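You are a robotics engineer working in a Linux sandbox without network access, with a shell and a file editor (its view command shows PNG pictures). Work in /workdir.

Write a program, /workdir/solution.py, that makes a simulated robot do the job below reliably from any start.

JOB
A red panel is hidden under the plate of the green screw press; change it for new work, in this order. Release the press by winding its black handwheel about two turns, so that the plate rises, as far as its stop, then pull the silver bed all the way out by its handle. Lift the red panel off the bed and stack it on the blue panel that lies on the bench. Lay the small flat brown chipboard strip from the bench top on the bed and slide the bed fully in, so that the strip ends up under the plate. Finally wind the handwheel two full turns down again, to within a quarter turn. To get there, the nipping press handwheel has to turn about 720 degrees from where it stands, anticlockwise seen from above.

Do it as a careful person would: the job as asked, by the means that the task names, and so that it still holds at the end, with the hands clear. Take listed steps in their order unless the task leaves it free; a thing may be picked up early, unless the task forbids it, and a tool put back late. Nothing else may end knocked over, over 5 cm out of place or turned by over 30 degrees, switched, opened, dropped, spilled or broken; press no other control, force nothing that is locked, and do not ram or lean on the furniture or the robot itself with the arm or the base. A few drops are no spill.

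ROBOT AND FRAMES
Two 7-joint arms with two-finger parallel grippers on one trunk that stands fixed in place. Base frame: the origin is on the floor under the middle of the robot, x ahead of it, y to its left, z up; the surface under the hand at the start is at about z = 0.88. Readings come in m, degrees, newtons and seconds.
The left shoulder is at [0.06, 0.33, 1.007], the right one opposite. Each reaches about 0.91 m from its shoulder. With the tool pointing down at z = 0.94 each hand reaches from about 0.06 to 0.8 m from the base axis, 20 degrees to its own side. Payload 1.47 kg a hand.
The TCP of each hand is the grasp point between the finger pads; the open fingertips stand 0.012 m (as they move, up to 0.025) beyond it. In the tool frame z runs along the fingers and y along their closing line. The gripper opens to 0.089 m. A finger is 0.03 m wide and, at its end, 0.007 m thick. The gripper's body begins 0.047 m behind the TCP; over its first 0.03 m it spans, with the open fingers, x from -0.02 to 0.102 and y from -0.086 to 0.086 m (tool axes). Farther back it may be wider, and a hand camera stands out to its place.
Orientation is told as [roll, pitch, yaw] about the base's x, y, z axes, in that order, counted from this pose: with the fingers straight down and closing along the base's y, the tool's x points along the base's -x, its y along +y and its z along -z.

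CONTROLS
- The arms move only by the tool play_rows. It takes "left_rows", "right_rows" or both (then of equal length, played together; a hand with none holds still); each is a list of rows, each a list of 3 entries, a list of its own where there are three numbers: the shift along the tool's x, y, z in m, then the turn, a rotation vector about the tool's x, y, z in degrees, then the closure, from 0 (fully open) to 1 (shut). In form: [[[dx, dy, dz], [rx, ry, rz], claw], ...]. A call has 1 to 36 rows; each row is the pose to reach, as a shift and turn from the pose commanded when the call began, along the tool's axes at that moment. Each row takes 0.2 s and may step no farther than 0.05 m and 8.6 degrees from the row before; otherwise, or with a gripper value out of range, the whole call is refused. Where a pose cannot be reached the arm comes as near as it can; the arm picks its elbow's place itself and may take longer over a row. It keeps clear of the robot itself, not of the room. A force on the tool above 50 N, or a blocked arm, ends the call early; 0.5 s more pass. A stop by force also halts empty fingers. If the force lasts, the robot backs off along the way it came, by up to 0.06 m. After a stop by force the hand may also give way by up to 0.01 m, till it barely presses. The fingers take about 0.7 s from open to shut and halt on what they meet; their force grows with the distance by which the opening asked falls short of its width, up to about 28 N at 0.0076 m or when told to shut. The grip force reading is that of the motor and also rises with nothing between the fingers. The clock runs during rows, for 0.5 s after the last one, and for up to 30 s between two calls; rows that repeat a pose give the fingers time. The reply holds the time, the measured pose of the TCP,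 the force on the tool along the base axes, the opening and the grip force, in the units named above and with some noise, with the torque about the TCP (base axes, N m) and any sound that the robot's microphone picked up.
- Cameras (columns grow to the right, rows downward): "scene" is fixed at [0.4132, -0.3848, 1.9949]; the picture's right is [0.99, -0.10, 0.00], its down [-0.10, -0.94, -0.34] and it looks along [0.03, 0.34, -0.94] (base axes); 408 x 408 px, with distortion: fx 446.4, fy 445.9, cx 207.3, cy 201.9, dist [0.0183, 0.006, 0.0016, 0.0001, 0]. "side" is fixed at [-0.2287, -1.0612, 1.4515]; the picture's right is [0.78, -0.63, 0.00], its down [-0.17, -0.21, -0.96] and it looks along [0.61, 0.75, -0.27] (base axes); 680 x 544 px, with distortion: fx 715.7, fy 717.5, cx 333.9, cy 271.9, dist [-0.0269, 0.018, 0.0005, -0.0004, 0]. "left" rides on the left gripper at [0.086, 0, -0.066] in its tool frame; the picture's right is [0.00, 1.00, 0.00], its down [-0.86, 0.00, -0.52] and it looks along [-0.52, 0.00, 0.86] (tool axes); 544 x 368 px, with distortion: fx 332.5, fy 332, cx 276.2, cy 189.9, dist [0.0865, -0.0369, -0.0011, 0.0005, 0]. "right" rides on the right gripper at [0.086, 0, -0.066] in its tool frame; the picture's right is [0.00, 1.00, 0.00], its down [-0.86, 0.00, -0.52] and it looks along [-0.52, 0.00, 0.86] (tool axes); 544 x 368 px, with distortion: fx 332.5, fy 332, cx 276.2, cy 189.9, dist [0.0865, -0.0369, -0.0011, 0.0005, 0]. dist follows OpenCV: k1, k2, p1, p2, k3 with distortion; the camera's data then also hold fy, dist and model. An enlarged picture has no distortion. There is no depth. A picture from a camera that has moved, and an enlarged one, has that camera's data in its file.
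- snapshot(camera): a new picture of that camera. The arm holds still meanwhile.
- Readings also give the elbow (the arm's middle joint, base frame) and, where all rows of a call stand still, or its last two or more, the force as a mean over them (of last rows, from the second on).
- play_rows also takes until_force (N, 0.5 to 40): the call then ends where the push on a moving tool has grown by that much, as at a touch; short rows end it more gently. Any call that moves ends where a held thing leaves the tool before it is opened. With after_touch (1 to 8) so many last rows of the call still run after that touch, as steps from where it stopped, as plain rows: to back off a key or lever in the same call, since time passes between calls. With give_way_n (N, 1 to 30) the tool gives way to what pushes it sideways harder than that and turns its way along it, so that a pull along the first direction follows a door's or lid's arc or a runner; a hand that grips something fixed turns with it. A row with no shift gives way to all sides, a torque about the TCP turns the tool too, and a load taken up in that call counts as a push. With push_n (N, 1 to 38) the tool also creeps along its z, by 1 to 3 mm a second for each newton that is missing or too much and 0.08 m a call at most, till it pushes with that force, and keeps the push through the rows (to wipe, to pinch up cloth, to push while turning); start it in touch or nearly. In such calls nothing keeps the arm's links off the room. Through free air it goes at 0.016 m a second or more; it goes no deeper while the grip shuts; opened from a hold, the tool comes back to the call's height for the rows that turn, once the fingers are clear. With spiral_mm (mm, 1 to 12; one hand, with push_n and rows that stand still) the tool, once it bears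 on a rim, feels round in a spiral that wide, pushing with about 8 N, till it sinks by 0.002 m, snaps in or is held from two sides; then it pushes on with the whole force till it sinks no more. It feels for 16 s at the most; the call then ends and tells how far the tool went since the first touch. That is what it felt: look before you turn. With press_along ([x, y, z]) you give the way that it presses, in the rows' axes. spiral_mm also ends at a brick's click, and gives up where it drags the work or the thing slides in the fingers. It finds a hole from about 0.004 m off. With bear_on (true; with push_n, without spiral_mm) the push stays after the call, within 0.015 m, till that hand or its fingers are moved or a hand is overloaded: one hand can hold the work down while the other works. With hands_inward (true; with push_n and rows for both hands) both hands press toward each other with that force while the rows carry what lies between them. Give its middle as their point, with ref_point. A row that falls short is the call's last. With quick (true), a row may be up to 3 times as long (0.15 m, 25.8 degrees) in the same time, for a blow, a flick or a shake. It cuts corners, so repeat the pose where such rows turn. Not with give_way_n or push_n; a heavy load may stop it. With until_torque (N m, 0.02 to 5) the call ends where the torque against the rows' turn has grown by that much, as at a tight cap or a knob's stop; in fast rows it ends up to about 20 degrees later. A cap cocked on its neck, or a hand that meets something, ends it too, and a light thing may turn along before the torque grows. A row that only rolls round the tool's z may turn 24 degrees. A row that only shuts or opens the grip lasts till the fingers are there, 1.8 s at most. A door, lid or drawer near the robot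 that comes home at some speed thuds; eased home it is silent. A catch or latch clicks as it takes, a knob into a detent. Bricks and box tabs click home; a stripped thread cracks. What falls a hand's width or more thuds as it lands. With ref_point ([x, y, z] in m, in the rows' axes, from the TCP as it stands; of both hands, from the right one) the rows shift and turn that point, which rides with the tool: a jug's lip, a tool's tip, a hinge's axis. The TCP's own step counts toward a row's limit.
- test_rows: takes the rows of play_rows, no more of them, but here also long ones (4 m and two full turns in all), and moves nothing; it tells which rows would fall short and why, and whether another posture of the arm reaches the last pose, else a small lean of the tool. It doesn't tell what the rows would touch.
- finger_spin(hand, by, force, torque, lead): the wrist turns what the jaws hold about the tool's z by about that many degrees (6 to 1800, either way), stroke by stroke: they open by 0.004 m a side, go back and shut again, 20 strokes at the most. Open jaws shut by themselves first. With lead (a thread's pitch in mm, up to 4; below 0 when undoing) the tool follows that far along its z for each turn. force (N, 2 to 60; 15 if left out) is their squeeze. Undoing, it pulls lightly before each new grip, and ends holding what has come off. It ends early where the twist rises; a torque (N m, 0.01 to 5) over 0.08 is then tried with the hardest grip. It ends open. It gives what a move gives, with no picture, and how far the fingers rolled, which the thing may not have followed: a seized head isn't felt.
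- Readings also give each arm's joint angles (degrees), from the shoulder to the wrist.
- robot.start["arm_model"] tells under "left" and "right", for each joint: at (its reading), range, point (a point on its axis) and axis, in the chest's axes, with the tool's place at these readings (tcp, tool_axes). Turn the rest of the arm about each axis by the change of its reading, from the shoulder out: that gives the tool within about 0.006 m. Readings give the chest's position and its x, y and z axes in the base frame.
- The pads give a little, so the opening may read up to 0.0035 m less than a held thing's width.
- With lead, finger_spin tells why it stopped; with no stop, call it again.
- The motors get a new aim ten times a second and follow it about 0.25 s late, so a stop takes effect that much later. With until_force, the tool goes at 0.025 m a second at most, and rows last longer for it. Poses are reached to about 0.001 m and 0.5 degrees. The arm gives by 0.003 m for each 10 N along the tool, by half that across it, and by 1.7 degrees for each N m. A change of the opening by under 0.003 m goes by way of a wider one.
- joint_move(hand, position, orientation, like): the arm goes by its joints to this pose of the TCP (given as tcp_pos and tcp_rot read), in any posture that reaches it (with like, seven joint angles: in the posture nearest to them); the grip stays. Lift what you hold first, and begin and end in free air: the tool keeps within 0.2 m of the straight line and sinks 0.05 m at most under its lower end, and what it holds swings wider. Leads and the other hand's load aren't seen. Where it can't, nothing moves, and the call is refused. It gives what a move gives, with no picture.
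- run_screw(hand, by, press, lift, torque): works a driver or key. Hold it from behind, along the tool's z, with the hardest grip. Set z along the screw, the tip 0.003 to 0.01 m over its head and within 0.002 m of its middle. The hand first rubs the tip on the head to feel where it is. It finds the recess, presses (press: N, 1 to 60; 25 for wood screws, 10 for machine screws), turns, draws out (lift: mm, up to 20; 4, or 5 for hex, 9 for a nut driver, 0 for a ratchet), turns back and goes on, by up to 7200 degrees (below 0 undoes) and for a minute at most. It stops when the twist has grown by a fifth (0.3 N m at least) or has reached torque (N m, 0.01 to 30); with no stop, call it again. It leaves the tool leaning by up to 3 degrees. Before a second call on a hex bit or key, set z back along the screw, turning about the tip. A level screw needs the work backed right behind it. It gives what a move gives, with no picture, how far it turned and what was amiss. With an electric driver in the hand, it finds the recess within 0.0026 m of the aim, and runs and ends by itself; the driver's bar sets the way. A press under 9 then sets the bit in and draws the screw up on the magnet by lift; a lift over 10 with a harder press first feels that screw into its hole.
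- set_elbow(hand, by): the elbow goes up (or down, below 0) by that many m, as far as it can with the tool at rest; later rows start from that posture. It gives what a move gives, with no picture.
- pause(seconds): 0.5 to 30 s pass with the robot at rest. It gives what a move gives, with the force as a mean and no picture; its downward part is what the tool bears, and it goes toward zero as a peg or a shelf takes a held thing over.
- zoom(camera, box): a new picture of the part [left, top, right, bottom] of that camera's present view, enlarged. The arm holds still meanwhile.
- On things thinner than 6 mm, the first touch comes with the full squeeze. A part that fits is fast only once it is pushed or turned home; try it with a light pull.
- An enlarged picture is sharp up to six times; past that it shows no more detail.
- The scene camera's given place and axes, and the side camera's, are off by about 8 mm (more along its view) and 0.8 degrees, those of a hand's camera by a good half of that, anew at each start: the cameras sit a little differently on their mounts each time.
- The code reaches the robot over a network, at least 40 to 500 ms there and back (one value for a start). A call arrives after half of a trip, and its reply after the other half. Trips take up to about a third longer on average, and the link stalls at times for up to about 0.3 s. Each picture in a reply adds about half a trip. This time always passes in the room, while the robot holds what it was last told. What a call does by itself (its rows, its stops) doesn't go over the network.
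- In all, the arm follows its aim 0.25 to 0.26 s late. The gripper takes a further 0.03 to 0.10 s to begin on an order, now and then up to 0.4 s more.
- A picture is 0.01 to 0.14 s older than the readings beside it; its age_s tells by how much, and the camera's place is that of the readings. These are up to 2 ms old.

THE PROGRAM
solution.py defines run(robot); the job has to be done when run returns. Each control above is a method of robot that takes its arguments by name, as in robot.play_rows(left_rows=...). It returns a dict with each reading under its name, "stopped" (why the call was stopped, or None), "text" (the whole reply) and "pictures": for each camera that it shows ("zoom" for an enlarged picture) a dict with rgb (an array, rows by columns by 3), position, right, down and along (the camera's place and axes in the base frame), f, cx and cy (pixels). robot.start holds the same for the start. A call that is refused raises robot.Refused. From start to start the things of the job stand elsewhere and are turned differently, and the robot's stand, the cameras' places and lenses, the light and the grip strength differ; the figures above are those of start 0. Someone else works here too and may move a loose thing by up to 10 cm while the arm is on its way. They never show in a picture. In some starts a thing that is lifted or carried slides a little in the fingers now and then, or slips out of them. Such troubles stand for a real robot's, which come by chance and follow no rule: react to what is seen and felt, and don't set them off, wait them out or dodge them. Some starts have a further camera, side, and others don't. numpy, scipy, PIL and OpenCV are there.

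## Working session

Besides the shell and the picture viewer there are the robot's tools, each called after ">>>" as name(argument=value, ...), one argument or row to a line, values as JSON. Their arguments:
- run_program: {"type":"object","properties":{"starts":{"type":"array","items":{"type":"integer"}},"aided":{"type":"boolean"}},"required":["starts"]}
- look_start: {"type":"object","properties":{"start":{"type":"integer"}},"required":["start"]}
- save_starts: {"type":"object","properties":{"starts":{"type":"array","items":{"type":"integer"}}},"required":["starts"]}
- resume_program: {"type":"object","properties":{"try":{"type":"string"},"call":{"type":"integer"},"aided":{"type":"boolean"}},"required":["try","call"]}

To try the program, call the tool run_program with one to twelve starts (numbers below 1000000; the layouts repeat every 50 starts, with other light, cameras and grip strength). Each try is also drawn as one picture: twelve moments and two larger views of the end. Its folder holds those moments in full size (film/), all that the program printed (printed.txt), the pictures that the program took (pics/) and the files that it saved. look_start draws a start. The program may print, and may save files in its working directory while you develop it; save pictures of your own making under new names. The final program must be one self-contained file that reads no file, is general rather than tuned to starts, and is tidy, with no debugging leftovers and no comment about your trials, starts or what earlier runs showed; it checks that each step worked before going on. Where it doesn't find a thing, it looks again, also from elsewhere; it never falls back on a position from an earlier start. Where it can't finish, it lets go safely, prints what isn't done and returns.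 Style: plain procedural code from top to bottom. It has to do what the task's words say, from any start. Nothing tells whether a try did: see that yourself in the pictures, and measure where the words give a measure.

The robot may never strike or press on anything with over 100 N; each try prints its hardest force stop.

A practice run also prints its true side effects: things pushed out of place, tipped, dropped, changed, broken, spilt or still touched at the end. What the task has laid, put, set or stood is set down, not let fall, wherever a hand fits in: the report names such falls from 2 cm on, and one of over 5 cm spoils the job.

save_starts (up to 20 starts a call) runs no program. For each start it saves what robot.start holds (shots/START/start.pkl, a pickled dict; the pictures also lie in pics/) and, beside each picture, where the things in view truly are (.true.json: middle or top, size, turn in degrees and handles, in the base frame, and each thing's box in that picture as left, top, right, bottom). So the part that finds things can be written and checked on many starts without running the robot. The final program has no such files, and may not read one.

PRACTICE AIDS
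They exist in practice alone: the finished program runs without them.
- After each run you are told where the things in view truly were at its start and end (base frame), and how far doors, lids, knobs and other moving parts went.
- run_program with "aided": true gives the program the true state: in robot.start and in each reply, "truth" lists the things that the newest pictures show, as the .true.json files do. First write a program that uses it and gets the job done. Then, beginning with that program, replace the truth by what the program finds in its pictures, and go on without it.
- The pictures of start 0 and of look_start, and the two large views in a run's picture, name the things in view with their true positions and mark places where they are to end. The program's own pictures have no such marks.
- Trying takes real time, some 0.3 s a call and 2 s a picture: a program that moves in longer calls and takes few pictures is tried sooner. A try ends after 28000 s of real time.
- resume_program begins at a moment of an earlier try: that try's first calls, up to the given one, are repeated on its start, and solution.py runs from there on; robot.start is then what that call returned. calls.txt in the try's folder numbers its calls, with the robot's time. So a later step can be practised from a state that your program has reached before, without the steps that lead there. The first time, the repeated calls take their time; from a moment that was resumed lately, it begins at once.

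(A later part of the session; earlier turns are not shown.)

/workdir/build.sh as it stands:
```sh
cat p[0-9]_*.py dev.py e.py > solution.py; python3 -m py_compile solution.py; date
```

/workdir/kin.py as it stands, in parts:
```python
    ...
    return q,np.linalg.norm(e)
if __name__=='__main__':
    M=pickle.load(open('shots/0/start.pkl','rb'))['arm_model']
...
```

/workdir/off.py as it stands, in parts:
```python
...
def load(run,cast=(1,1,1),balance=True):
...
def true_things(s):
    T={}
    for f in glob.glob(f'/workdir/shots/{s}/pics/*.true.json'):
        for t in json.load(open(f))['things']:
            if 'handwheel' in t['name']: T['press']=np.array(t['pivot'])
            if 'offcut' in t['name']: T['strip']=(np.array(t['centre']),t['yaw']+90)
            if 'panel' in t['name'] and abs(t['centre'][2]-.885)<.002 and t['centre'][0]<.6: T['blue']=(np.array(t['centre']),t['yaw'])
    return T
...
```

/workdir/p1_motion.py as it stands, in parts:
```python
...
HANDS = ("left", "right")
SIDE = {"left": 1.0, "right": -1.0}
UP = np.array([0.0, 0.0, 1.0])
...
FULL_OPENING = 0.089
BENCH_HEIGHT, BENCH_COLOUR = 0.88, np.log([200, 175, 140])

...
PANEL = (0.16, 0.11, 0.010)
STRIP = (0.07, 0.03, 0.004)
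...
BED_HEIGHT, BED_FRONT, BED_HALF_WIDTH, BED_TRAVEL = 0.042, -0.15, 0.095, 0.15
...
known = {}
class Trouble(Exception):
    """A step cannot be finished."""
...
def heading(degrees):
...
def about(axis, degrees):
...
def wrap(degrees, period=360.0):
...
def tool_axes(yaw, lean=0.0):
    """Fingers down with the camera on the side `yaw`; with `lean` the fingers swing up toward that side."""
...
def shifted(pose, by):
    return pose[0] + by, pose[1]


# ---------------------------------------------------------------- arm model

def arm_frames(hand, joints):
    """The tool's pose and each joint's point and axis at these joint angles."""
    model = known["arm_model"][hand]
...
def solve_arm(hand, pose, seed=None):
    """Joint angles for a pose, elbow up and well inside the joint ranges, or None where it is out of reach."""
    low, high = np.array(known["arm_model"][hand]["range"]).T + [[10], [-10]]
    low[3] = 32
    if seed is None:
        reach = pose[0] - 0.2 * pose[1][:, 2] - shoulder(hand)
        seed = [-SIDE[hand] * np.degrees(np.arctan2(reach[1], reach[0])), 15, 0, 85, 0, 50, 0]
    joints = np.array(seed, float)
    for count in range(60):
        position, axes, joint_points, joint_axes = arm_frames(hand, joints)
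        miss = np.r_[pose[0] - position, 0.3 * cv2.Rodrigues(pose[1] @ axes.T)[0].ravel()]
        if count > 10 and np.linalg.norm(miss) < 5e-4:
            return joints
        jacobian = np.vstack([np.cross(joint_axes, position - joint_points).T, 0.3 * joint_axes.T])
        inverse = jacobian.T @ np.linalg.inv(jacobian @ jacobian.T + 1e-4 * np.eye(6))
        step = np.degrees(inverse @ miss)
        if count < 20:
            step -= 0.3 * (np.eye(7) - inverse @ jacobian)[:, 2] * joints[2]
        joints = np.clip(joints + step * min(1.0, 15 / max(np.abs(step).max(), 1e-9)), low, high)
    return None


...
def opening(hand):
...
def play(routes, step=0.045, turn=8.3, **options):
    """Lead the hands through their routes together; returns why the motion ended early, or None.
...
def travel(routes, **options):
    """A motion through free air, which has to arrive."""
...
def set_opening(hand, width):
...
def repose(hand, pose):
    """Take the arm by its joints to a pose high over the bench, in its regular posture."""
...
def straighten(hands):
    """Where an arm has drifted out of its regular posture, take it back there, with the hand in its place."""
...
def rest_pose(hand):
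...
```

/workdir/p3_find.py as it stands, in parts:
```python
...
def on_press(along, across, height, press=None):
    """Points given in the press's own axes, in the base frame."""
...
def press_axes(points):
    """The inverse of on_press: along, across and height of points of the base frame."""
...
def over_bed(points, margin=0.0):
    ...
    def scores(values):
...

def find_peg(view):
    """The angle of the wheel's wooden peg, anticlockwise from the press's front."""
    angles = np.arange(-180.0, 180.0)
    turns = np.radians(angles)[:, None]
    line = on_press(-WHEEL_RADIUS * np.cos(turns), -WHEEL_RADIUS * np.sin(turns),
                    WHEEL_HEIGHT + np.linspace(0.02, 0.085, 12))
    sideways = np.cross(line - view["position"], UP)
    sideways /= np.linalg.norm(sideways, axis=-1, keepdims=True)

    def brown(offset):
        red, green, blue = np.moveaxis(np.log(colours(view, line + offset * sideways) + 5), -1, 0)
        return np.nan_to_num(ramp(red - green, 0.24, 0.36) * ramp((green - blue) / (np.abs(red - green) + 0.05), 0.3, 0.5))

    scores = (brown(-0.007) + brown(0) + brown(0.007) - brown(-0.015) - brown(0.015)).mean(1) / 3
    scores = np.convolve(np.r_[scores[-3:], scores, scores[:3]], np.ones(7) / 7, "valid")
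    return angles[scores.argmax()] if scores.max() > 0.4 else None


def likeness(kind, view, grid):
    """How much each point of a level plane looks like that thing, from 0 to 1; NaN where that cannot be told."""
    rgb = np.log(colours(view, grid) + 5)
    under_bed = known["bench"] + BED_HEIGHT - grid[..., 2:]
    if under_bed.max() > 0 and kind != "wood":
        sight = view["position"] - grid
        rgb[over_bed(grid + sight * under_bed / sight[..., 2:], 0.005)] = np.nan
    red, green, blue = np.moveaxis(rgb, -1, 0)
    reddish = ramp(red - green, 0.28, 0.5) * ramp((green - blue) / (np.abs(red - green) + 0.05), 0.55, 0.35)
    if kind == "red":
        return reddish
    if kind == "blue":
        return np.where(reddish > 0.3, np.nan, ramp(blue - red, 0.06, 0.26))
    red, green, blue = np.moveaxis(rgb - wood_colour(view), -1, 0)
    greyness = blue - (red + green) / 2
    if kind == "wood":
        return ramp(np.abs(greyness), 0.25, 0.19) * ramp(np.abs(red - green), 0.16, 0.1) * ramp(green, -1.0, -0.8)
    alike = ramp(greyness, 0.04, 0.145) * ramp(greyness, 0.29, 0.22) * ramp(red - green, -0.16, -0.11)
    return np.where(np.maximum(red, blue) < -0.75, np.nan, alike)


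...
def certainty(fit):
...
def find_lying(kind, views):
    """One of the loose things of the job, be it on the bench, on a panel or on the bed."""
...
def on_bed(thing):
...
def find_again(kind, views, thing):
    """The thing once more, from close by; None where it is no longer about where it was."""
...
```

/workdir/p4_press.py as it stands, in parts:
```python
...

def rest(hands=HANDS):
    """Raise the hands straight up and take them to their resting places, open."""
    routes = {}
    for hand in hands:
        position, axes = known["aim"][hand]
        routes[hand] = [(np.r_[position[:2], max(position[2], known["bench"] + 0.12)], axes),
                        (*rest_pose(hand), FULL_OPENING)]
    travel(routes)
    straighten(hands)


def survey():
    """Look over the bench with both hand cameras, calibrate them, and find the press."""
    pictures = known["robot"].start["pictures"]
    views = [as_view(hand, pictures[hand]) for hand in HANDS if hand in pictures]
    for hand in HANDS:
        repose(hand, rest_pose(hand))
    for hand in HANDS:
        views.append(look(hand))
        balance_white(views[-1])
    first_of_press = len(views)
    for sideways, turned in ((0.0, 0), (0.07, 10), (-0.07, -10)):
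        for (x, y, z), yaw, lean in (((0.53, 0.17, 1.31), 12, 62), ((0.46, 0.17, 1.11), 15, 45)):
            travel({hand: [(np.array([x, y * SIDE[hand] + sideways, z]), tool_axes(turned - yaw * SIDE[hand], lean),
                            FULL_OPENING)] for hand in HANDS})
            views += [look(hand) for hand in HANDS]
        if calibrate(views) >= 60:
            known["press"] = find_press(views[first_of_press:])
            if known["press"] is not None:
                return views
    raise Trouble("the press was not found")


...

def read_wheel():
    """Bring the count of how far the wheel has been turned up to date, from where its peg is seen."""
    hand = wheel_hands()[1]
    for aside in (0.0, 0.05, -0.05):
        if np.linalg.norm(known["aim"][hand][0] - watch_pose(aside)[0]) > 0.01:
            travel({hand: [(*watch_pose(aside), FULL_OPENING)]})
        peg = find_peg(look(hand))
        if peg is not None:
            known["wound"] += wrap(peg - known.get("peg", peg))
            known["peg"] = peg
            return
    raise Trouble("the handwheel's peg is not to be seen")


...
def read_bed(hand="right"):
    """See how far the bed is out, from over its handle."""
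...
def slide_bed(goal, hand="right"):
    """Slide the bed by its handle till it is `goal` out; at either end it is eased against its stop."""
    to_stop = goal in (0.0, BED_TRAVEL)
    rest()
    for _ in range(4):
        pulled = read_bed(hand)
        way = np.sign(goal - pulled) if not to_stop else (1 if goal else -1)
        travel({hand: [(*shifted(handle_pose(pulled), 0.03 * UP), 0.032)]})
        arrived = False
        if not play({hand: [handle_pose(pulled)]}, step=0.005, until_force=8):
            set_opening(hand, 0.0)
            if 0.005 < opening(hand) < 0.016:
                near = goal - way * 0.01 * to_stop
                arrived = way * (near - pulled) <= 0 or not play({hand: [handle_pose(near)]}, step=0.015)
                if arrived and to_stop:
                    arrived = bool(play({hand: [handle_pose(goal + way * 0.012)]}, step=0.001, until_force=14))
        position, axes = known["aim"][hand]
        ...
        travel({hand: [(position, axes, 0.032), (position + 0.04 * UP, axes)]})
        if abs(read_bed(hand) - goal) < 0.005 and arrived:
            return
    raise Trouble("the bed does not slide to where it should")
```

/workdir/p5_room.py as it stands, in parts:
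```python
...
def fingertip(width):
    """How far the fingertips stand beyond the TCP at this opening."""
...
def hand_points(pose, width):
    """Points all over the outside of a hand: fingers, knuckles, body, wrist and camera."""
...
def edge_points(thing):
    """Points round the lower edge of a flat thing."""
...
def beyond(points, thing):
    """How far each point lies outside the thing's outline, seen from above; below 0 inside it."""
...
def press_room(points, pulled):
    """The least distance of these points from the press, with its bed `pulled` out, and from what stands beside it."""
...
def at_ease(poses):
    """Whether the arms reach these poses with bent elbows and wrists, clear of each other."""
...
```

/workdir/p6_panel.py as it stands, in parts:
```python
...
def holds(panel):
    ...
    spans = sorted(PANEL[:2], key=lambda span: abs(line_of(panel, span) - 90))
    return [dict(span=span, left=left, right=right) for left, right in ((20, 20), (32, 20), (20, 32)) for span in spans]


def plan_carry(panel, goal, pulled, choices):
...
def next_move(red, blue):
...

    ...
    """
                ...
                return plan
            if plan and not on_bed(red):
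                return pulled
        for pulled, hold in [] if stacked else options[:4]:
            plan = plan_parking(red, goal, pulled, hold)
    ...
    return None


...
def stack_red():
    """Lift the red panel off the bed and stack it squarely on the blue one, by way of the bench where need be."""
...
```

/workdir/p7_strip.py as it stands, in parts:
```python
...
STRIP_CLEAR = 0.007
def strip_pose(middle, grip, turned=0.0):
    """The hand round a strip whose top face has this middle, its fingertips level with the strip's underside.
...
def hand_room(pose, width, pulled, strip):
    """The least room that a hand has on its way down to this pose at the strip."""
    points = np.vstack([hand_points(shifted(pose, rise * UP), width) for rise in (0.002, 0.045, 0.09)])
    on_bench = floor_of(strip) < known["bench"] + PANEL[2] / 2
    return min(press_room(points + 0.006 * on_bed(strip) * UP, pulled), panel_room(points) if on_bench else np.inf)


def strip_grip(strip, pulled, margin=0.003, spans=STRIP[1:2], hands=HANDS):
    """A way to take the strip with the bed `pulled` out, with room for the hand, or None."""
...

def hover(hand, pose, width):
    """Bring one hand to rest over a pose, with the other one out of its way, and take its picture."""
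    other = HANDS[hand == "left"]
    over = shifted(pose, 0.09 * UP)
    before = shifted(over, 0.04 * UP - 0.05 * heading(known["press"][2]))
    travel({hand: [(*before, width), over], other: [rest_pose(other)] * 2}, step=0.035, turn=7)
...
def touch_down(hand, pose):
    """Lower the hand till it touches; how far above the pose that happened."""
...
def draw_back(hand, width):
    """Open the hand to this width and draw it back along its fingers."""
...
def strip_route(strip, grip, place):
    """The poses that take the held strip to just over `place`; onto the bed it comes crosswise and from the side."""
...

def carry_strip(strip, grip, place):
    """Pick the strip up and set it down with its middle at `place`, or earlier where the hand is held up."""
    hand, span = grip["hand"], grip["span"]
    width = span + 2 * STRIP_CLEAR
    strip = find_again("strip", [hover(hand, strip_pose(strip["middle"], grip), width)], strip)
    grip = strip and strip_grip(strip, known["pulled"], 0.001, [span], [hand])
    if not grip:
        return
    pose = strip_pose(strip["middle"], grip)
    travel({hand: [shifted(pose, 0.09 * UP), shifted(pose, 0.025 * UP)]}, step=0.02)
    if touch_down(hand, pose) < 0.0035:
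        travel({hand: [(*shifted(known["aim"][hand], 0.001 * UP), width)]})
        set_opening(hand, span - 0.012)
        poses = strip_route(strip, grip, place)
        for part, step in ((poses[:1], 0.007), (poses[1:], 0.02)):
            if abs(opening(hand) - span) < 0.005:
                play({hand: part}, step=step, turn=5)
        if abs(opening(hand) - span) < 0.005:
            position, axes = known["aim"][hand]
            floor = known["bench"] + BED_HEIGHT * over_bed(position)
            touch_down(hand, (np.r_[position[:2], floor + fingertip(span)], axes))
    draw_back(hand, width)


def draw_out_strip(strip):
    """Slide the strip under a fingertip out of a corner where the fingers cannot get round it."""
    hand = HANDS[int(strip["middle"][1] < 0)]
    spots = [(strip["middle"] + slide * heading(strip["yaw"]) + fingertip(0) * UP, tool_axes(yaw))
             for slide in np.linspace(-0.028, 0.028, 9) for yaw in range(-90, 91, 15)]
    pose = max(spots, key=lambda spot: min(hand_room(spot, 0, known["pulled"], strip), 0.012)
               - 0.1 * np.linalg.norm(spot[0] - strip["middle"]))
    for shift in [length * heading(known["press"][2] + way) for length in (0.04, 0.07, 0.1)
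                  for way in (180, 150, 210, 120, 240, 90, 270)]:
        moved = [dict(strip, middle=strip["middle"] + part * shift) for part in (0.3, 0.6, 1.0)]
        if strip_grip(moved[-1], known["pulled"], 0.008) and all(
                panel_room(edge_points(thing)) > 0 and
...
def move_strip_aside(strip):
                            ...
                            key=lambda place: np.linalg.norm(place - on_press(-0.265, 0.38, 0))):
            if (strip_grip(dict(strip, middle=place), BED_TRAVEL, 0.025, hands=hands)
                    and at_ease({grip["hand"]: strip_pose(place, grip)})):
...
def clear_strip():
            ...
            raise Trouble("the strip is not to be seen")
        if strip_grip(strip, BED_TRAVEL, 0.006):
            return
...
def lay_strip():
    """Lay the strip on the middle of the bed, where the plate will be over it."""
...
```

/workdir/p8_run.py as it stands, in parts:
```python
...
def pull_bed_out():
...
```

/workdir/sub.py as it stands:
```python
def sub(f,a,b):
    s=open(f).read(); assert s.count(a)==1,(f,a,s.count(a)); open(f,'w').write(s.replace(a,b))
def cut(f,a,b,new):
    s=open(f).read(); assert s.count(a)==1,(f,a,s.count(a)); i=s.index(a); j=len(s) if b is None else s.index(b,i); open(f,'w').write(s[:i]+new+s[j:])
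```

```bash
cd /workdir && sed -i 's/np.log(\[200, 175, 140\])/np.log([200, 175, 138])/' p1_motion.py && cat > t16.py <<'E'
from off import *
from multiprocessing import Pool
import re
src=open('p3_find.py').read(); s=src[src.index('def find_peg'):src.index('def likeness')].replace('def find_peg','def peg2').replace('return angles[scores.argmax()] if scores.max() > 0.4 else None','b=angles[scores.argmax()]; return b,scores.max(),scores[np.abs(wrap(angles-b))>25].max()'); exec(s)
def one(arg):
    run,cast=arg
    d,V=load(run,cast)
    known.update({k:d['known'][k] for k in('mount','bench','press')})
    P=[]
    for v in V:
        if 'read_wheel' in v['who']:
            b,s1,s2=peg2(v); t=[t['now'] for t in v['truth'] if 'handwheel' in t['name']]
            if t: P.append((wrap(b-(719.6-t[0])),s1,s2))
    P=np.array(P); out=f'{run} peg err {P[:,0].min():.0f}..{P[:,0].max():.0f} s {P[:,1].min():.2f}/{P[:,2].max():.2f} |'
    S=[i for i,v in enumerate(V[:-1]) if 'seek' in v['who'] and v['camera']=='left' and v['position'][2]>1.25 and abs(v['position'][1]-.21)<.03]
    for i in (S[:1]+S[-2:] if len(S)>2 else S):
        vs=V[i:i+2]; T=vs[0]['truth']+vs[1]['truth']
        b=[t['now'] for t in T if t['name']=='nipping press bed']; known['pulled']=b[0] if b else 0
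        for k in('blue','red','strip'): known.pop(k,None)
        for k in('blue','red','strip'):
            f=find_lying(k,vs)
            if f:
                known[k]=f
                c=[np.linalg.norm(np.array(t['centre'])+[0,0,f['size'][2]/2]-f['middle']) for t in T if ('offcut' if k=='strip' else 'lid panel') in t['name']]
                out+=f" {k[0]}{certainty(f):.2f}/{min(c,default=1)*1000:.0f}"
        out+=' |'
    return out
runs=sorted(os.path.basename(r) for r in glob.glob('runs/'+sys.argv[1]))
cast=eval(sys.argv[2])
with Pool(2) as P:
    for s in P.imap(one,[(r,cast) for r in runs]): print(s,flush=True)
E
time OMP_NUM_THREADS=1 python3 t16.py '01[89]_*' '(1,1,1)' 2>&1 | tail -40
```

```text
018_start1 peg err -9..8 s 0.67/0.62 | b1.00/1 s0.97/1 | r1.00/3 s0.83/1 | r1.00/3 s0.99/2 |
018_start11 peg err -1..7 s 0.72/0.66 | b1.00/1 s1.00/1 | r1.00/4 s1.00/1 | r1.00/4 s0.99/2 |
018_start12 peg err -11..10 s 0.73/0.27 | s0.82/2 | s0.79/1 | s0.99/1 |
018_start15 peg err -9..2 s 0.70/0.51 | b0.86/1 s1.00/1 | r0.47/3 s1.00/1 | r0.45/3 s1.00/1 |
018_start16 peg err -7..2 s 0.71/0.59 | b1.00/0 s0.98/0 | s0.99/0 | s1.00/1 |
018_start18 peg err -8..4 s 0.72/0.67 | b0.93/1 s0.24/10 | s0.84/1 | s1.00/2 |
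018_start2 peg err -7..5 s 0.70/0.54 | b1.00/2 s1.00/2 | b0.65/2 r1.00/2 s0.82/1 | b0.64/2 r1.00/2 s0.99/1 |
018_start4 peg err -10..10 s 0.71/0.57 | b0.94/0 s0.94/0 | r0.58/3 s0.99/0 | r0.57/4 s0.98/1 |
018_start5 peg err -7..10 s 0.69/0.64 | b0.95/0 | r0.54/4 s0.31/121 | r0.51/4 s1.00/1 |
018_start6 peg err -3..11 s 0.77/0.63 | b0.81/2 s1.00/1 | r0.76/7 s0.99/1 | r0.78/7 s1.00/2 |
018_start7 peg err -11..2 s 0.76/0.45 | b0.85/0 s0.98/0 | r0.57/4 s1.00/1 | r0.32/6 s1.00/1 |
018_start9 peg err -10..11 s 0.71/0.63 | b0.69/1 s0.99/2 | r0.46/3 s1.00/2 | r0.45/3 s0.98/2 |
019_start13 peg err -5..9 s 0.68/0.46 | b0.99/1 s0.29/38 | r0.59/1 s0.29/39 | r0.57/1 s0.99/1 |
019_start14 peg err -10..4 s 0.73/0.60 | b1.00/1 s1.00/0 | r1.00/3 s1.00/1 | r1.00/3 s1.00/1 |
019_start17 peg err -10..5 s 0.72/0.62 | b0.93/1 s1.00/1 | r0.48/5 s1.00/1 | r0.49/5 s1.00/2 |
019_start20 peg err -2..12 s 0.66/0.45 | b0.86/1 s1.00/2 | r0.35/9 s1.00/2 | r0.36/6 s0.99/1 |
019_start21 peg err -7..10 s 0.71/0.41 | b0.77/1 s0.99/0 | r0.81/6 s0.96/2 | r0.81/6 s0.99/1 |
019_start22 peg err -2..1 s 0.74/0.43 | b1.00/1 s0.80/0 | r1.00/2 s0.83/1 | r0.94/2 s0.76/1 |
019_start23 peg err -5..11 s 0.72/0.45 | b0.93/1 s0.99/1 | r0.92/1 s0.99/1 | r0.92/2 s1.00/2 |
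019_start24 peg err -2..11 s 0.74/0.64 | b0.99/1 s0.94/0 | r1.00/1 s0.99/0 | r1.00/1 s0.99/1 |
019_start25 peg err -10..7 s 0.70/0.66 | b1.00/1 s1.00/1 | r1.00/2 s0.99/1 | r1.00/2 s1.00/2 |
019_start26 peg err -4..8 s 0.70/0.62 | b0.86/1 s0.77/1 | s0.73/1 | s0.98/1 |
019_start28 peg err -7..10 s 0.72/0.63 | b0.98/1 s0.71/2 | r0.79/5 s0.68/1 | r0.80/5 s0.99/2 |
019_start29 peg err -11..3 s 0.72/0.36 | b1.00/1 s0.88/0 | r0.93/4 s0.91/1 | r0.91/4 s1.00/2 |
real	4m6.958s
user	7m57.226s
sys	0m6.945s
```

```bash
cd /workdir && cat > t17.py <<'E'
from off import *
from multiprocessing import Pool
src=open('p3_find.py').read(); s=src[src.index('def find_peg'):src.index('def likeness')].replace('def find_peg','def peg2').replace('return angles[scores.argmax()] if scores.max() > 0.4 else None','b=angles[scores.argmax()]; o=np.where(np.abs(wrap(angles-b))>25,scores,-1); return b,scores.max(),o.max(),angles[o.argmax()]'); exec(s)
def one(arg):
    run,cast=arg
    d,V=load(run,cast)
    known.update({k:d['known'][k] for k in('mount','bench','press')})
    P=[]
    for v in V:
        if 'read_wheel' in v['who']:
            b,s1,s2,b2=peg2(v); t=[t['now'] for t in v['truth'] if 'handwheel' in t['name']]
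            if t: P.append((s1-s2,wrap(b-(719.6-t[0])),b,b2,s1,s2,v['n'],v['camera']=='left'))
    P=np.array(P)
    return run,P[np.argsort(P[:,0])[:2]].round(2).tolist()
runs=sorted(os.path.basename(r) for r in glob.glob('runs/'+sys.argv[1]))
cast=eval(sys.argv[2])
with Pool(2) as P:
    for s in P.imap(one,[(r,cast) for r in runs]): print(*s,flush=True)
E
time OMP_NUM_THREADS=1 python3 t17.py '01[89]_*' '(1,1,1)' 2>&1 | tail -40
```

```text
018_start1 [[0.35, 4.7, -119.0, -92.0, 0.97, 0.62, 26.0, 1.0], [0.53, -7.5, 31.0, 57.0, 0.98, 0.44, 175.0, 1.0]]
018_start11 [[0.33, 6.6, -92.0, -118.0, 0.99, 0.66, 165.0, 1.0], [0.46, 2.2, -122.0, -87.0, 0.97, 0.52, 26.0, 1.0]]
018_start12 [[0.62, -0.2, 32.0, -54.0, 0.74, 0.11, 19.0, 0.0], [0.63, -0.2, 33.0, -58.0, 0.73, 0.1, 188.0, 0.0]]
018_start15 [[0.47, 2.2, -123.0, -90.0, 0.98, 0.51, 214.0, 1.0], [0.56, 0.9, -127.0, -97.0, 0.98, 0.42, 26.0, 1.0]]
018_start16 [[0.38, 1.1, -94.0, -120.0, 0.97, 0.59, 202.0, 1.0], [0.4, 1.9, -95.0, -121.0, 0.97, 0.57, 58.0, 1.0]]
018_start18 [[0.32, 3.9, -91.0, -117.0, 0.98, 0.67, 31.0, 1.0], [0.33, 1.2, -120.0, -91.0, 0.98, 0.65, 244.0, 1.0]]
018_start2 [[0.44, 0.8, -123.0, -89.0, 0.98, 0.54, 26.0, 1.0], [0.5, 4.8, -113.0, -87.0, 0.99, 0.49, 46.0, 1.0]]
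018_start4 [[0.43, 9.1, -97.0, -123.0, 1.0, 0.57, 31.0, 1.0], [0.49, 0.8, -125.0, -88.0, 0.97, 0.48, 169.0, 1.0]]
018_start5 [[0.35, 7.3, -95.0, -121.0, 0.99, 0.64, 207.0, 1.0], [0.62, -0.3, 67.0, 25.0, 0.92, 0.3, 218.0, 1.0]]
018_start6 [[0.36, -2.7, 94.0, 120.0, 0.99, 0.63, 157.0, 0.0], [0.52, 5.5, -49.0, -23.0, 0.99, 0.47, 146.0, 0.0]]
018_start7 [[0.55, -11.0, 98.0, 124.0, 1.0, 0.45, 177.0, 0.0], [0.63, -0.5, -20.0, -53.0, 0.98, 0.35, 35.0, 0.0]]
018_start9 [[0.35, 3.7, -90.0, -116.0, 0.97, 0.63, 53.0, 1.0], [0.35, 1.8, -121.0, -92.0, 0.97, 0.63, 26.0, 1.0]]
019_start13 [[0.54, 9.1, -97.0, -123.0, 1.0, 0.46, 574.0, 1.0], [0.65, 2.1, -84.0, -125.0, 0.96, 0.31, 589.0, 1.0]]
019_start14 [[0.38, 4.4, -116.0, -90.0, 0.98, 0.6, 154.0, 1.0], [0.45, 2.6, -123.0, -90.0, 0.98, 0.54, 26.0, 1.0]]
019_start17 [[0.38, -3.4, 116.0, 90.0, 1.0, 0.62, 198.0, 0.0], [0.58, 5.3, -34.0, -60.0, 0.95, 0.36, 57.0, 0.0]]
019_start20 [[0.52, 4.6, -125.0, -99.0, 0.97, 0.45, 211.0, 1.0], [0.62, -0.5, -86.0, -115.0, 0.92, 0.31, 206.0, 1.0]]
019_start21 [[0.55, -4.2, 32.0, 58.0, 0.97, 0.41, 215.0, 1.0], [0.57, -5.0, 32.0, 58.0, 0.97, 0.4, 200.0, 1.0]]
019_start22 [[0.56, -2.0, 125.0, 87.0, 0.99, 0.43, 28.0, 0.0], [0.61, 0.8, 19.0, -53.0, 0.74, 0.13, 19.0, 0.0]]
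019_start23 [[0.55, -4.8, 112.0, 86.0, 1.0, 0.45, 23.0, 0.0], [0.58, -0.1, 38.0, -49.0, 0.72, 0.15, 19.0, 0.0]]
019_start24 [[0.36, -2.1, 116.0, 90.0, 1.0, 0.64, 151.0, 0.0], [0.42, -2.5, 115.0, 89.0, 1.0, 0.58, 166.0, 0.0]]
019_start25 [[0.33, 3.6, -118.0, -92.0, 0.99, 0.66, 32.0, 1.0], [0.42, 6.7, -95.0, -121.0, 0.99, 0.57, 185.0, 1.0]]
019_start26 [[0.35, 4.3, -94.0, -120.0, 0.97, 0.62, 217.0, 1.0], [0.37, -3.2, 26.0, 52.0, 0.95, 0.58, 206.0, 1.0]]
019_start28 [[0.35, 5.5, -51.0, -25.0, 0.98, 0.63, 36.0, 0.0], [0.39, -2.7, 95.0, 121.0, 0.98, 0.6, 206.0, 0.0]]
019_start29 [[0.55, 0.2, 31.0, -54.0, 0.72, 0.17, 171.0, 0.0], [0.56, 0.8, 35.0, -53.0, 0.72, 0.16, 156.0, 0.0]]
real	0m23.952s
user	0m33.215s
sys	0m12.006s
```

```bash
cd /workdir && cat > /tmp/ed.py <<'E'
from sub import *
# D: robust rest
cut('p4_press.py','def rest(','def survey','''def rest(hands=HANDS):
    """Raise the hands straight up and take them to their resting places, open; by their joints where need be."""
    routes = {}
    for hand in hands:
        position, axes = known["aim"][hand]
        routes[hand] = [(np.r_[position[:2], max(position[2], known["bench"] + 0.12)], axes),
                        (*rest_pose(hand), FULL_OPENING)]
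    ended = play(routes)
    if ended and min(known["aim"][hand][0][2] for hand in hands) < known["bench"] + 0.1:
        raise Trouble("a hand cannot be raised: " + ended)
    for hand in hands if ended else []:
        repose(hand, rest_pose(hand))
    straighten(hands)


''')
# B: bed margin
sub('p6_panel.py','''            if plan and not on_bed(red):
                return pulled
''','''            if plan and not on_bed(red):
                return max(pulled - 0.006, 0.0)
''')
sub('p4_press.py','''        if abs(read_bed(hand) - goal) < 0.005 and arrived:
            return
''','''        if abs(read_bed(hand) - goal) < 0.005 and arrived:
            known["pulled"] = goal if to_stop else known["pulled"]
            return
''')
# A: grips
cut('p7_strip.py','def strip_grip','def hover','''def strip_grips(strip, pulled, margin=0.003, spans=STRIP[1:2], hands=HANDS):
    """The ways to take the strip with the bed `pulled` out, with room for the hand, the most natural first."""
    for hand in sorted(hands, key=lambda hand: -SIDE[hand] * strip["middle"][1]):
        natural = -20 * SIDE[hand]
        for span in spans:
            yaw = natural + wrap(strip["yaw"] + (0 if span == STRIP[1] else 90) - natural, 180)
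            for slide in (0.0, 0.012, -0.012, 0.022, -0.022) if span == STRIP[1] else (0.0,):
                for grip in [dict(hand=hand, span=span, slide=slide, yaw=way) for way in (yaw, wrap(yaw + 180))]:
                    pose = strip_pose(strip["middle"], grip)
                    if (abs(grip["yaw"]) < 160 and hand_room(pose, span + 2 * STRIP_CLEAR, pulled, strip) > margin
                            and at_ease({hand: pose})):
                        yield grip


def strip_grip(strip, pulled, **options):
    return next(strip_grips(strip, pulled, **options), None)


''')
cut('p7_strip.py','def carry_strip','def draw_out_strip','''def carry_strip(strip, grip, place):
    """Pick the strip up and set it down with its middle at `place`; where the hand is held up, it is put back."""
    hand, span, yaw = grip["hand"], grip["span"], grip["yaw"]
    width = span + 2 * STRIP_CLEAR

    def held():
        return abs(opening(hand) - span) < 0.005

    strip = find_again("strip", [hover(hand, strip_pose(strip["middle"], grip), width)], strip)
    grips = strip_grips(strip, known["pulled"], 0.001, [span], [hand]) if strip else []
    grip = next((grip for grip in grips if abs(grip["yaw"] - yaw) < 30), None)
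    if not grip:
        return
    pose = strip_pose(strip["middle"], grip)
    travel({hand: [shifted(pose, 0.09 * UP), shifted(pose, 0.025 * UP)]}, step=0.02)
    if touch_down(hand, pose) < 0.0035:
        travel({hand: [(*shifted(known["aim"][hand], 0.001 * UP), width)]})
        set_opening(hand, span - 0.012)
        poses = strip_route(strip, grip, place)
        if held():
            play({hand: poses[:1]}, step=0.007)
        if held() and play({hand: poses[1:]}, step=0.02, turn=5) and held():
            reached = np.argmin([np.linalg.norm(stage[0] - known["aim"][hand][0]) for stage in poses])
            play({hand: poses[reached::-1]}, step=0.02, turn=5)
        if held():
            position, axes = known["aim"][hand]
            floor = known["bench"] + BED_HEIGHT * over_bed(position)
            touch_down(hand, (np.r_[position[:2], floor + fingertip(span)], axes))
    draw_back(hand, width)


''')
sub('p7_strip.py','strip_grip(moved[-1], known["pulled"], 0.008)','strip_grip(moved[-1], known["pulled"], margin=0.008)')
sub('p7_strip.py','BED_TRAVEL, 0.025, hands=hands)','BED_TRAVEL, margin=0.025, hands=hands)')
sub('p7_strip.py','strip_grip(strip, BED_TRAVEL, 0.006)','strip_grip(strip, BED_TRAVEL, margin=0.006)')
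E
python3 - <<'E'
import sys; sys.path.insert(0,'/workdir')
exec(open('/tmp/ed.py').read())
E
cat > t18.py <<'E'
from off import *
d,V=load('018_start1'); known.update(d['known'])
for s in range(30):
    T=true_things(s); p=T['press']; b=T['blue'][0]; c=T['strip'][0]
    print(s,p[:2],'blue',b[:2],(b-p)[:2],round(wrap(T['blue'][1],180)),'strip',c[:2],(c-p)[:2],round(wrap(T['strip'][1],180)))
E
python3 t18.py
```

```text
0 [0.795 0.02 ] blue [ 0.372 -0.268] [-0.423 -0.288] -29 strip [0.561 0.107] [-0.234  0.087] -58
1 [0.745 0.02 ] blue [ 0.411 -0.272] [-0.334 -0.292] 57 strip [0.471 0.141] [-0.274  0.121] -79
2 [0.795 0.02 ] blue [ 0.505 -0.296] [-0.29  -0.316] -3 strip [0.457 0.036] [-0.338  0.016] -36
3 [0.745 0.02 ] blue [ 0.49  -0.169] [-0.255 -0.189] -65 strip [0.286 0.221] [-0.459  0.201] 4
4 [0.745 0.07 ] blue [ 0.367 -0.096] [-0.378 -0.166] 49 strip [0.317 0.244] [-0.428  0.174] -83
5 [0.795 0.02 ] blue [ 0.447 -0.107] [-0.348 -0.127] -14 strip [0.396 0.455] [-0.399  0.435] -41
6 [ 0.745 -0.03 ] blue [ 0.307 -0.093] [-0.438 -0.063] -72 strip [0.368 0.095] [-0.377  0.125] -55
7 [ 0.795 -0.03 ] blue [ 0.412 -0.04 ] [-0.383 -0.01 ] 89 strip [0.404 0.135] [-0.391  0.165] 65
8 [0.745 0.02 ] blue [ 0.407 -0.358] [-0.338 -0.378] -44 strip [0.567 0.075] [-0.178  0.055] -66
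9 [0.795 0.07 ] blue [0.371 0.107] [-0.424  0.037] -44 strip [0.428 0.332] [-0.367  0.262] -22
10 [ 0.795 -0.13 ] blue [ 0.53  -0.326] [-0.265 -0.196] 36 strip [0.349 0.221] [-0.446  0.351] -33
11 [0.795 0.02 ] blue [ 0.535 -0.241] [-0.26  -0.261] -90 strip [0.456 0.075] [-0.339  0.055] -65
12 [ 0.745 -0.03 ] blue [ 0.318 -0.435] [-0.427 -0.405] 1 strip [0.433 0.28 ] [-0.312  0.31 ] 22
13 [0.795 0.02 ] blue [0.509 0.046] [-0.286  0.026] 75 strip [0.404 0.377] [-0.391  0.357] -46
14 [0.745 0.07 ] blue [ 0.35 -0.24] [-0.395 -0.31 ] -64 strip [0.44  0.292] [-0.305  0.222] -58
15 [0.745 0.02 ] blue [0.364 0.078] [-0.381  0.058] 8 strip [0.39  0.179] [-0.355  0.159] -2
16 [0.745 0.02 ] blue [0.494 0.041] [-0.251  0.021] 77 strip [0.42  0.219] [-0.325  0.199] -20
17 [ 0.745 -0.03 ] blue [ 0.402 -0.089] [-0.343 -0.059] 8 strip [0.357 0.219] [-0.388  0.249] -2
18 [0.795 0.07 ] blue [0.488 0.047] [-0.307 -0.023] -4 strip [0.426 0.408] [-0.369  0.338] -80
19 [ 0.745 -0.03 ] blue [ 0.335 -0.088] [-0.41  -0.058] 17 strip [0.569 0.207] [-0.176  0.237] -72
20 [0.745 0.02 ] blue [0.386 0.051] [-0.359  0.031] 19 strip [0.334 0.214] [-0.411  0.194] 72
21 [0.795 0.02 ] blue [ 0.384 -0.369] [-0.411 -0.389] -25 strip [0.382 0.153] [-0.413  0.133] 44
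22 [ 0.745 -0.03 ] blue [ 0.495 -0.194] [-0.25  -0.164] -26 strip [0.36  0.053] [-0.385  0.083] -90
23 [ 0.745 -0.03 ] blue [ 0.36  -0.315] [-0.385 -0.285] -34 strip [0.336 0.096] [-0.409  0.126] -19
24 [ 0.795 -0.03 ] blue [ 0.464 -0.245] [-0.331 -0.215] 67 strip [0.392 0.218] [-0.403  0.248] 48
25 [0.795 0.02 ] blue [ 0.549 -0.171] [-0.246 -0.191] 7 strip [0.564 0.288] [-0.231  0.268] -23
26 [0.745 0.02 ] blue [0.476 0.03 ] [-0.269  0.01 ] -19 strip [0.423 0.383] [-0.322  0.363] 88
27 [ 0.745 -0.03 ] blue [ 0.508 -0.114] [-0.237 -0.084] -87 strip [0.315 0.387] [-0.43   0.417] -20
28 [ 0.745 -0.03 ] blue [ 0.333 -0.161] [-0.412 -0.131] 66 strip [0.349 0.369] [-0.396  0.399] 68
29 [ 0.745 -0.03 ] blue [ 0.352 -0.28 ] [-0.393 -0.25 ] 77 strip [0.297 0.347] [-0.448  0.377] 43
```

```bash
cd /workdir && cat > t19.py <<'E'
# Monte Carlo of the planners: t19.py first last
from off import *
import off
from multiprocessing import Pool
G=vars(off)
d,V=load('018_start1'); known.update(d['known']); base=dict(known)
W={}
def overlap(a,b,m=0.0): return beyond(edge_points(a),b).min()<m or beyond(edge_points(b),a).min()<m
def layout(seed):
    r=np.random.default_rng(seed)
    known.clear(); known.update(base); known.update(bench=.88,pulled=0.0,press=np.array([r.choice([.745,.795]),r.choice([-.13,-.08,-.03,.02,.07],p=[.05,.05,.35,.4,.15]),0]))
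    for k in('red','blue','strip'): known.pop(k,None)
    dark=dict(middle=on_press(r.uniform(-.185,-.06),.22,.01),yaw=0,size=PANEL)
    clutter=[dark,dict(middle=on_press(-.125,-.44,.03),yaw=0,size=(.12,.07,.03)),dict(middle=on_press(-.065,-.355,.02),yaw=0,size=(.22,.05,.02)),dict(middle=on_press(0,0,.03),yaw=0,size=(.3,.3,.03)),dict(middle=on_press(0,.41,.03),yaw=0,size=(.3,.3,.03))]
    def ok(t,others): return press_axes(edge_points(t))[0].min()>-.5 and not any(overlap(t,o,.004) for o in others)
    while True:
        blue=dict(middle=on_press(r.uniform(-.44,-.235),r.uniform(-.42,.07),.01),yaw=r.uniform(-90,90),size=PANEL)
        strip=dict(middle=on_press(r.uniform(-.46,-.172),r.uniform(.01,.44),.004),yaw=r.uniform(-90,90),size=STRIP)
        moved=r.random()
        if moved<.15: blue['middle']=blue['middle']+r.uniform(.04,.1)*heading(r.uniform(0,360))
        elif moved<.3: strip['middle']=strip['middle']+r.uniform(.04,.1)*heading(r.uniform(0,360))
        if ok(blue,clutter+[strip]) and ok(strip,clutter): break
    W.clear(); W.update(blue=blue,strip=strip,red=dict(middle=on_press(0,0,.052),yaw=90,size=PANEL),clutter=clutter,log=[])
def bare(p):
    p=np.atleast_2d(p); things=W['clutter']+[W[k] for k in('blue','red','strip')]+[dict(middle=on_press(-known['pulled'],0,0),yaw=0,size=(.3,.17,0)),dict(middle=on_press(-known['pulled']-.17,0,0),yaw=0,size=(.04,.09,0))]
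    return np.maximum(np.min([beyond(p,t) for t in things]+[press_axes(p)[0]+.495,.6-np.abs(p[:,1])],0),0)
def seek(*kinds):
    f={k:dict(W[k]) for k in('blue','red','strip')}
    if on_bed(f['red']) and known['pulled']<.1: f['red']=None
    known.update({k:v for k,v in f.items() if v},bare_room=bare); return f
def slide_bed(goal):
    for k in('red','strip'):
        if on_bed(W[k]): W[k]=dict(W[k],middle=W[k]['middle']-(goal-known['pulled'])*heading(0))
    known['pulled']=goal; W['log'].append(f'bed{goal:.3f}')
def rel(t): a=press_axes(t['middle']); return f"({a[0]:.2f},{a[1]:.2f},{wrap(t['yaw'],180):.0f})"
def carry_panel(panel,plan):
    W['red']=dict(plan['goal']); W['log'].append('red'+rel(W['red']))
    if any(overlap(W['red'],W[k]) for k in('strip',)): W['log'].append('!ONSTRIP')
def carry_strip(strip,grip,place):
    poses=strip_route(strip,grip,place); h=grip['hand']; q=None; bad=''
    for p in poses[::3]+poses[-1:]:
        q=solve_arm(h,p,q)
        if q is None: bad='!IK'; break
        if abs(q[6])>160: bad='!J7'
    room=min(press_room(hand_points(p,grip['span']),known['pulled']) for p in poses)
    if room<.002: bad+='!ROOM%.3f'%room
    turn=wrap(np.degrees(np.arctan2(poses[-1][1][1,0],poses[-1][1][0,0]))-grip['yaw'])
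    W['strip']=dict(strip,middle=place,yaw=strip['yaw']+turn); W['log'].append('strip'+h[0]+rel(W['strip'])+bad)
def play(routes,**o):
    (r,)=routes.values(); W['strip']=dict(W['strip'],middle=W['strip']['middle']+r[1][0]-r[0][0]); W['log'].append('draw'+rel(W['strip']))
G.update(seek=seek,slide_bed=slide_bed,carry_panel=carry_panel,carry_strip=carry_strip,play=play,stray_blue=lambda:0,hover=lambda*a:0,find_again=lambda k,v,t:t,touch_down=lambda*a:0,draw_back=lambda*a:0)
def one(seed):
    layout(seed); known['aim']={h:rest_pose(h) for h in HANDS}; t0=time.process_time()
    head=f"{seed} {known['press'][:2]} b{rel(W['blue'])} s{rel(W['strip'])}"
    try: pull_bed_out(); stack_red(); lay_strip()
    except Trouble as e: W['log'].append('!TROUBLE '+str(e))
    a=abs(wrap(W['red']['yaw']-W['blue']['yaw'],180))
    if a>5 and not on_bed(W['red']): W['log'].append('!ASKEW%.0f'%a)
    return head+' '+' '.join(W['log'])+f' {time.process_time()-t0:.0f}s'
if __name__=='__main__':
    seeds=range(int(sys.argv[1]),int(sys.argv[2])) if sys.argv[1]!='-' else map(int,sys.argv[2:])
    with Pool(2) as P:
        for s in P.imap(one,seeds): print(s,flush=True)
E
time OMP_NUM_THREADS=1 timeout 570 python3 t19.py 0 300 > v/mc.txt 2>&1; wc -l v/mc.txt; grep '!' v/mc.txt | cut -c1-220
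```

```text
127 v/mc.txt
0 [ 0.795 -0.03 ] b(-0.27,-0.42,64) s(-0.45,0.32,-58) bed0.150 !TROUBLE the hands find no way to bring the red panel onto the blue one 7s
1 [0.745 0.07 ] b(-0.34,-0.05,-63) s(-0.19,0.39,52) !TROUBLE the fingers cannot get at the strip 1s
28 [0.795 0.07 ] b(-0.30,-0.23,85) s(-0.18,0.40,83) !TROUBLE the fingers cannot get at the strip 1s
73 [ 0.795 -0.03 ] b(-0.31,-0.08,-69) s(-0.19,0.02,-63) !TROUBLE the fingers cannot get at the strip 1s
86 [ 0.795 -0.03 ] b(-0.28,-0.41,57) s(-0.24,0.38,-34) bed0.150 !TROUBLE the hands find no way to bring the red panel onto the blue one 8s
92 [ 0.745 -0.08 ] b(-0.36,-0.35,64) s(-0.45,0.01,25) bed0.150 red(-0.39,0.15,70) red(-0.36,-0.35,79) stripr(-0.15,0.00,-90) !ASKEW15 4s
97 [ 0.745 -0.03 ] b(-0.28,-0.38,-16) s(-0.22,0.03,80) stripl(-0.29,0.38,80) bed0.150 red(-0.31,0.20,45) red(-0.28,-0.38,-1) stripl(-0.15,0.00,-90) !ASKEW15 6s
105 [0.745 0.07 ] b(-0.40,-0.29,-31) s(-0.31,0.21,-1) bed0.150 red(-0.40,-0.29,-46) stripl(-0.15,0.00,-90) !ASKEW15 86s
106 [ 0.795 -0.13 ] b(-0.37,-0.36,-43) s(-0.34,0.05,-75) stripr(-0.31,0.35,-75) bed0.150 red(-0.41,0.15,-90) red(-0.37,-0.36,-58) stripr(-0.15,0.00,-90) !ASKEW15 11s
real	9m30.015s
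user	0m1.760s
sys	0m0.802s
```

```bash
cd /workdir && cat > /tmp/ed.py <<'E'
from sub import *
sub('p6_panel.py','''    return [dict(span=span, left=left, right=right) for left, right in ((20, 20), (32, 20), (20, 32)) for span in spans]
''','''    return [dict(span=span, left=left, right=right)
            for left, right in ((20, 20), (32, 20), (20, 32), (42, 20)) for span in spans]
''')
sub('p7_strip.py','''    points = np.vstack([hand_points(shifted(pose, rise * UP), width) for rise in (0.002, 0.045, 0.09)])
''','''    points = np.vstack([hand_points(drawn_back(pose, by), width) for by in (0.002, 0.045, 0.09)])
''')
sub('p7_strip.py','''    over = shifted(pose, 0.09 * UP)
''','''    over = drawn_back(pose, 0.09)
''')
sub('p7_strip.py','''[shifted(pose, 0.09 * UP), shifted(pose, 0.025 * UP)]''','''[drawn_back(pose, 0.09), drawn_back(pose, 0.025)]''')
sub('p7_strip.py','''    position, axes = known["aim"][hand]
    travel({hand: [(position + 0.001 * UP, axes, width)] * 3 + [(position - 0.05 * axes[:, 2], axes)]}, step=0.015)
''','''    pose = shifted(known["aim"][hand], 0.001 * UP)
    travel({hand: [(*pose, width)] * 3 + [drawn_back(pose, 0.05)]}, step=0.015)
''')
sub('p8_run.py','''        position, axes = known["aim"][hand]
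        width = min(opening(hand) + 0.02, FULL_OPENING)
        play({hand: [(position, axes, width)] * 3 + [(position - 0.06 * axes[:, 2], axes)]}, step=0.005, until_force=15)
''','''        pose, width = known["aim"][hand], min(opening(hand) + 0.02, FULL_OPENING)
        play({hand: [(*pose, width)] * 3 + [drawn_back(pose, 0.06)]}, step=0.005, until_force=15)
''')
sub('p1_motion.py','''    return pose[0] + by, pose[1]
''','''    return pose[0] + by, pose[1]


def drawn_back(pose, by):
    """The pose that lies this far back along the fingers."""
    return shifted(pose, -by * pose[1][:, 2])
''')
cut('p7_strip.py','def draw_out_strip','    for shift in','''def fingertip_pose(spot, yaw, lean):
    """The shut hand with the lowest part of its fingertips on this spot, leaning back from the press."""
    axes = about(heading(known["press"][2] + 90), -lean) @ tool_axes(yaw)
    points = hand_points((np.zeros(3), axes), 0.0)
    return spot - points[points[:, 2] < points[:, 2].min() + 0.001].mean(0), axes


def draw_out_strip(strip):
    """Slide the strip under a fingertip out of a corner where the fingers cannot get round it."""
    hand = HANDS[int(strip["middle"][1] < 0)]
    spots = [strip["middle"] + along * heading(strip["yaw"]) + across * heading(strip["yaw"] + 90)
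             for along in np.linspace(-0.028, 0.028, 9) for across in (-0.008, 0.0, 0.008)]
    ways = [(yaw, 0) for yaw in range(-90, 91, 15)] + [(known["press"][2] - 90 * SIDE[hand], lean) for lean in (20, 35)]
    pose, _ = max([(fingertip_pose(spot, *way), np.linalg.norm(spot - strip["middle"])) for spot in spots for way in ways],
                  key=lambda option: min(hand_room(option[0], 0, known["pulled"], strip), 0.012) - 0.1 * option[1])
''')
sub('t19.py',"        moved=r.random()\n","        if np.hypot(*blue['middle'][:2])>.63 or np.hypot(*strip['middle'][:2])>.645 or strip['middle'][1]<.03 or blue['middle'][1]<-.45: continue\n        moved=r.random()\n")
E
python3 - <<'E'
import sys; sys.path.insert(0,'/workdir')
exec(open('/tmp/ed.py').read())
E
sh build.sh
(OMP_NUM_THREADS=1 nice python3 t19.py 0 500 > v/mc.txt 2>&1 &) ; sleep 5; echo started
```

```text
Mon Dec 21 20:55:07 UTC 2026
started
```

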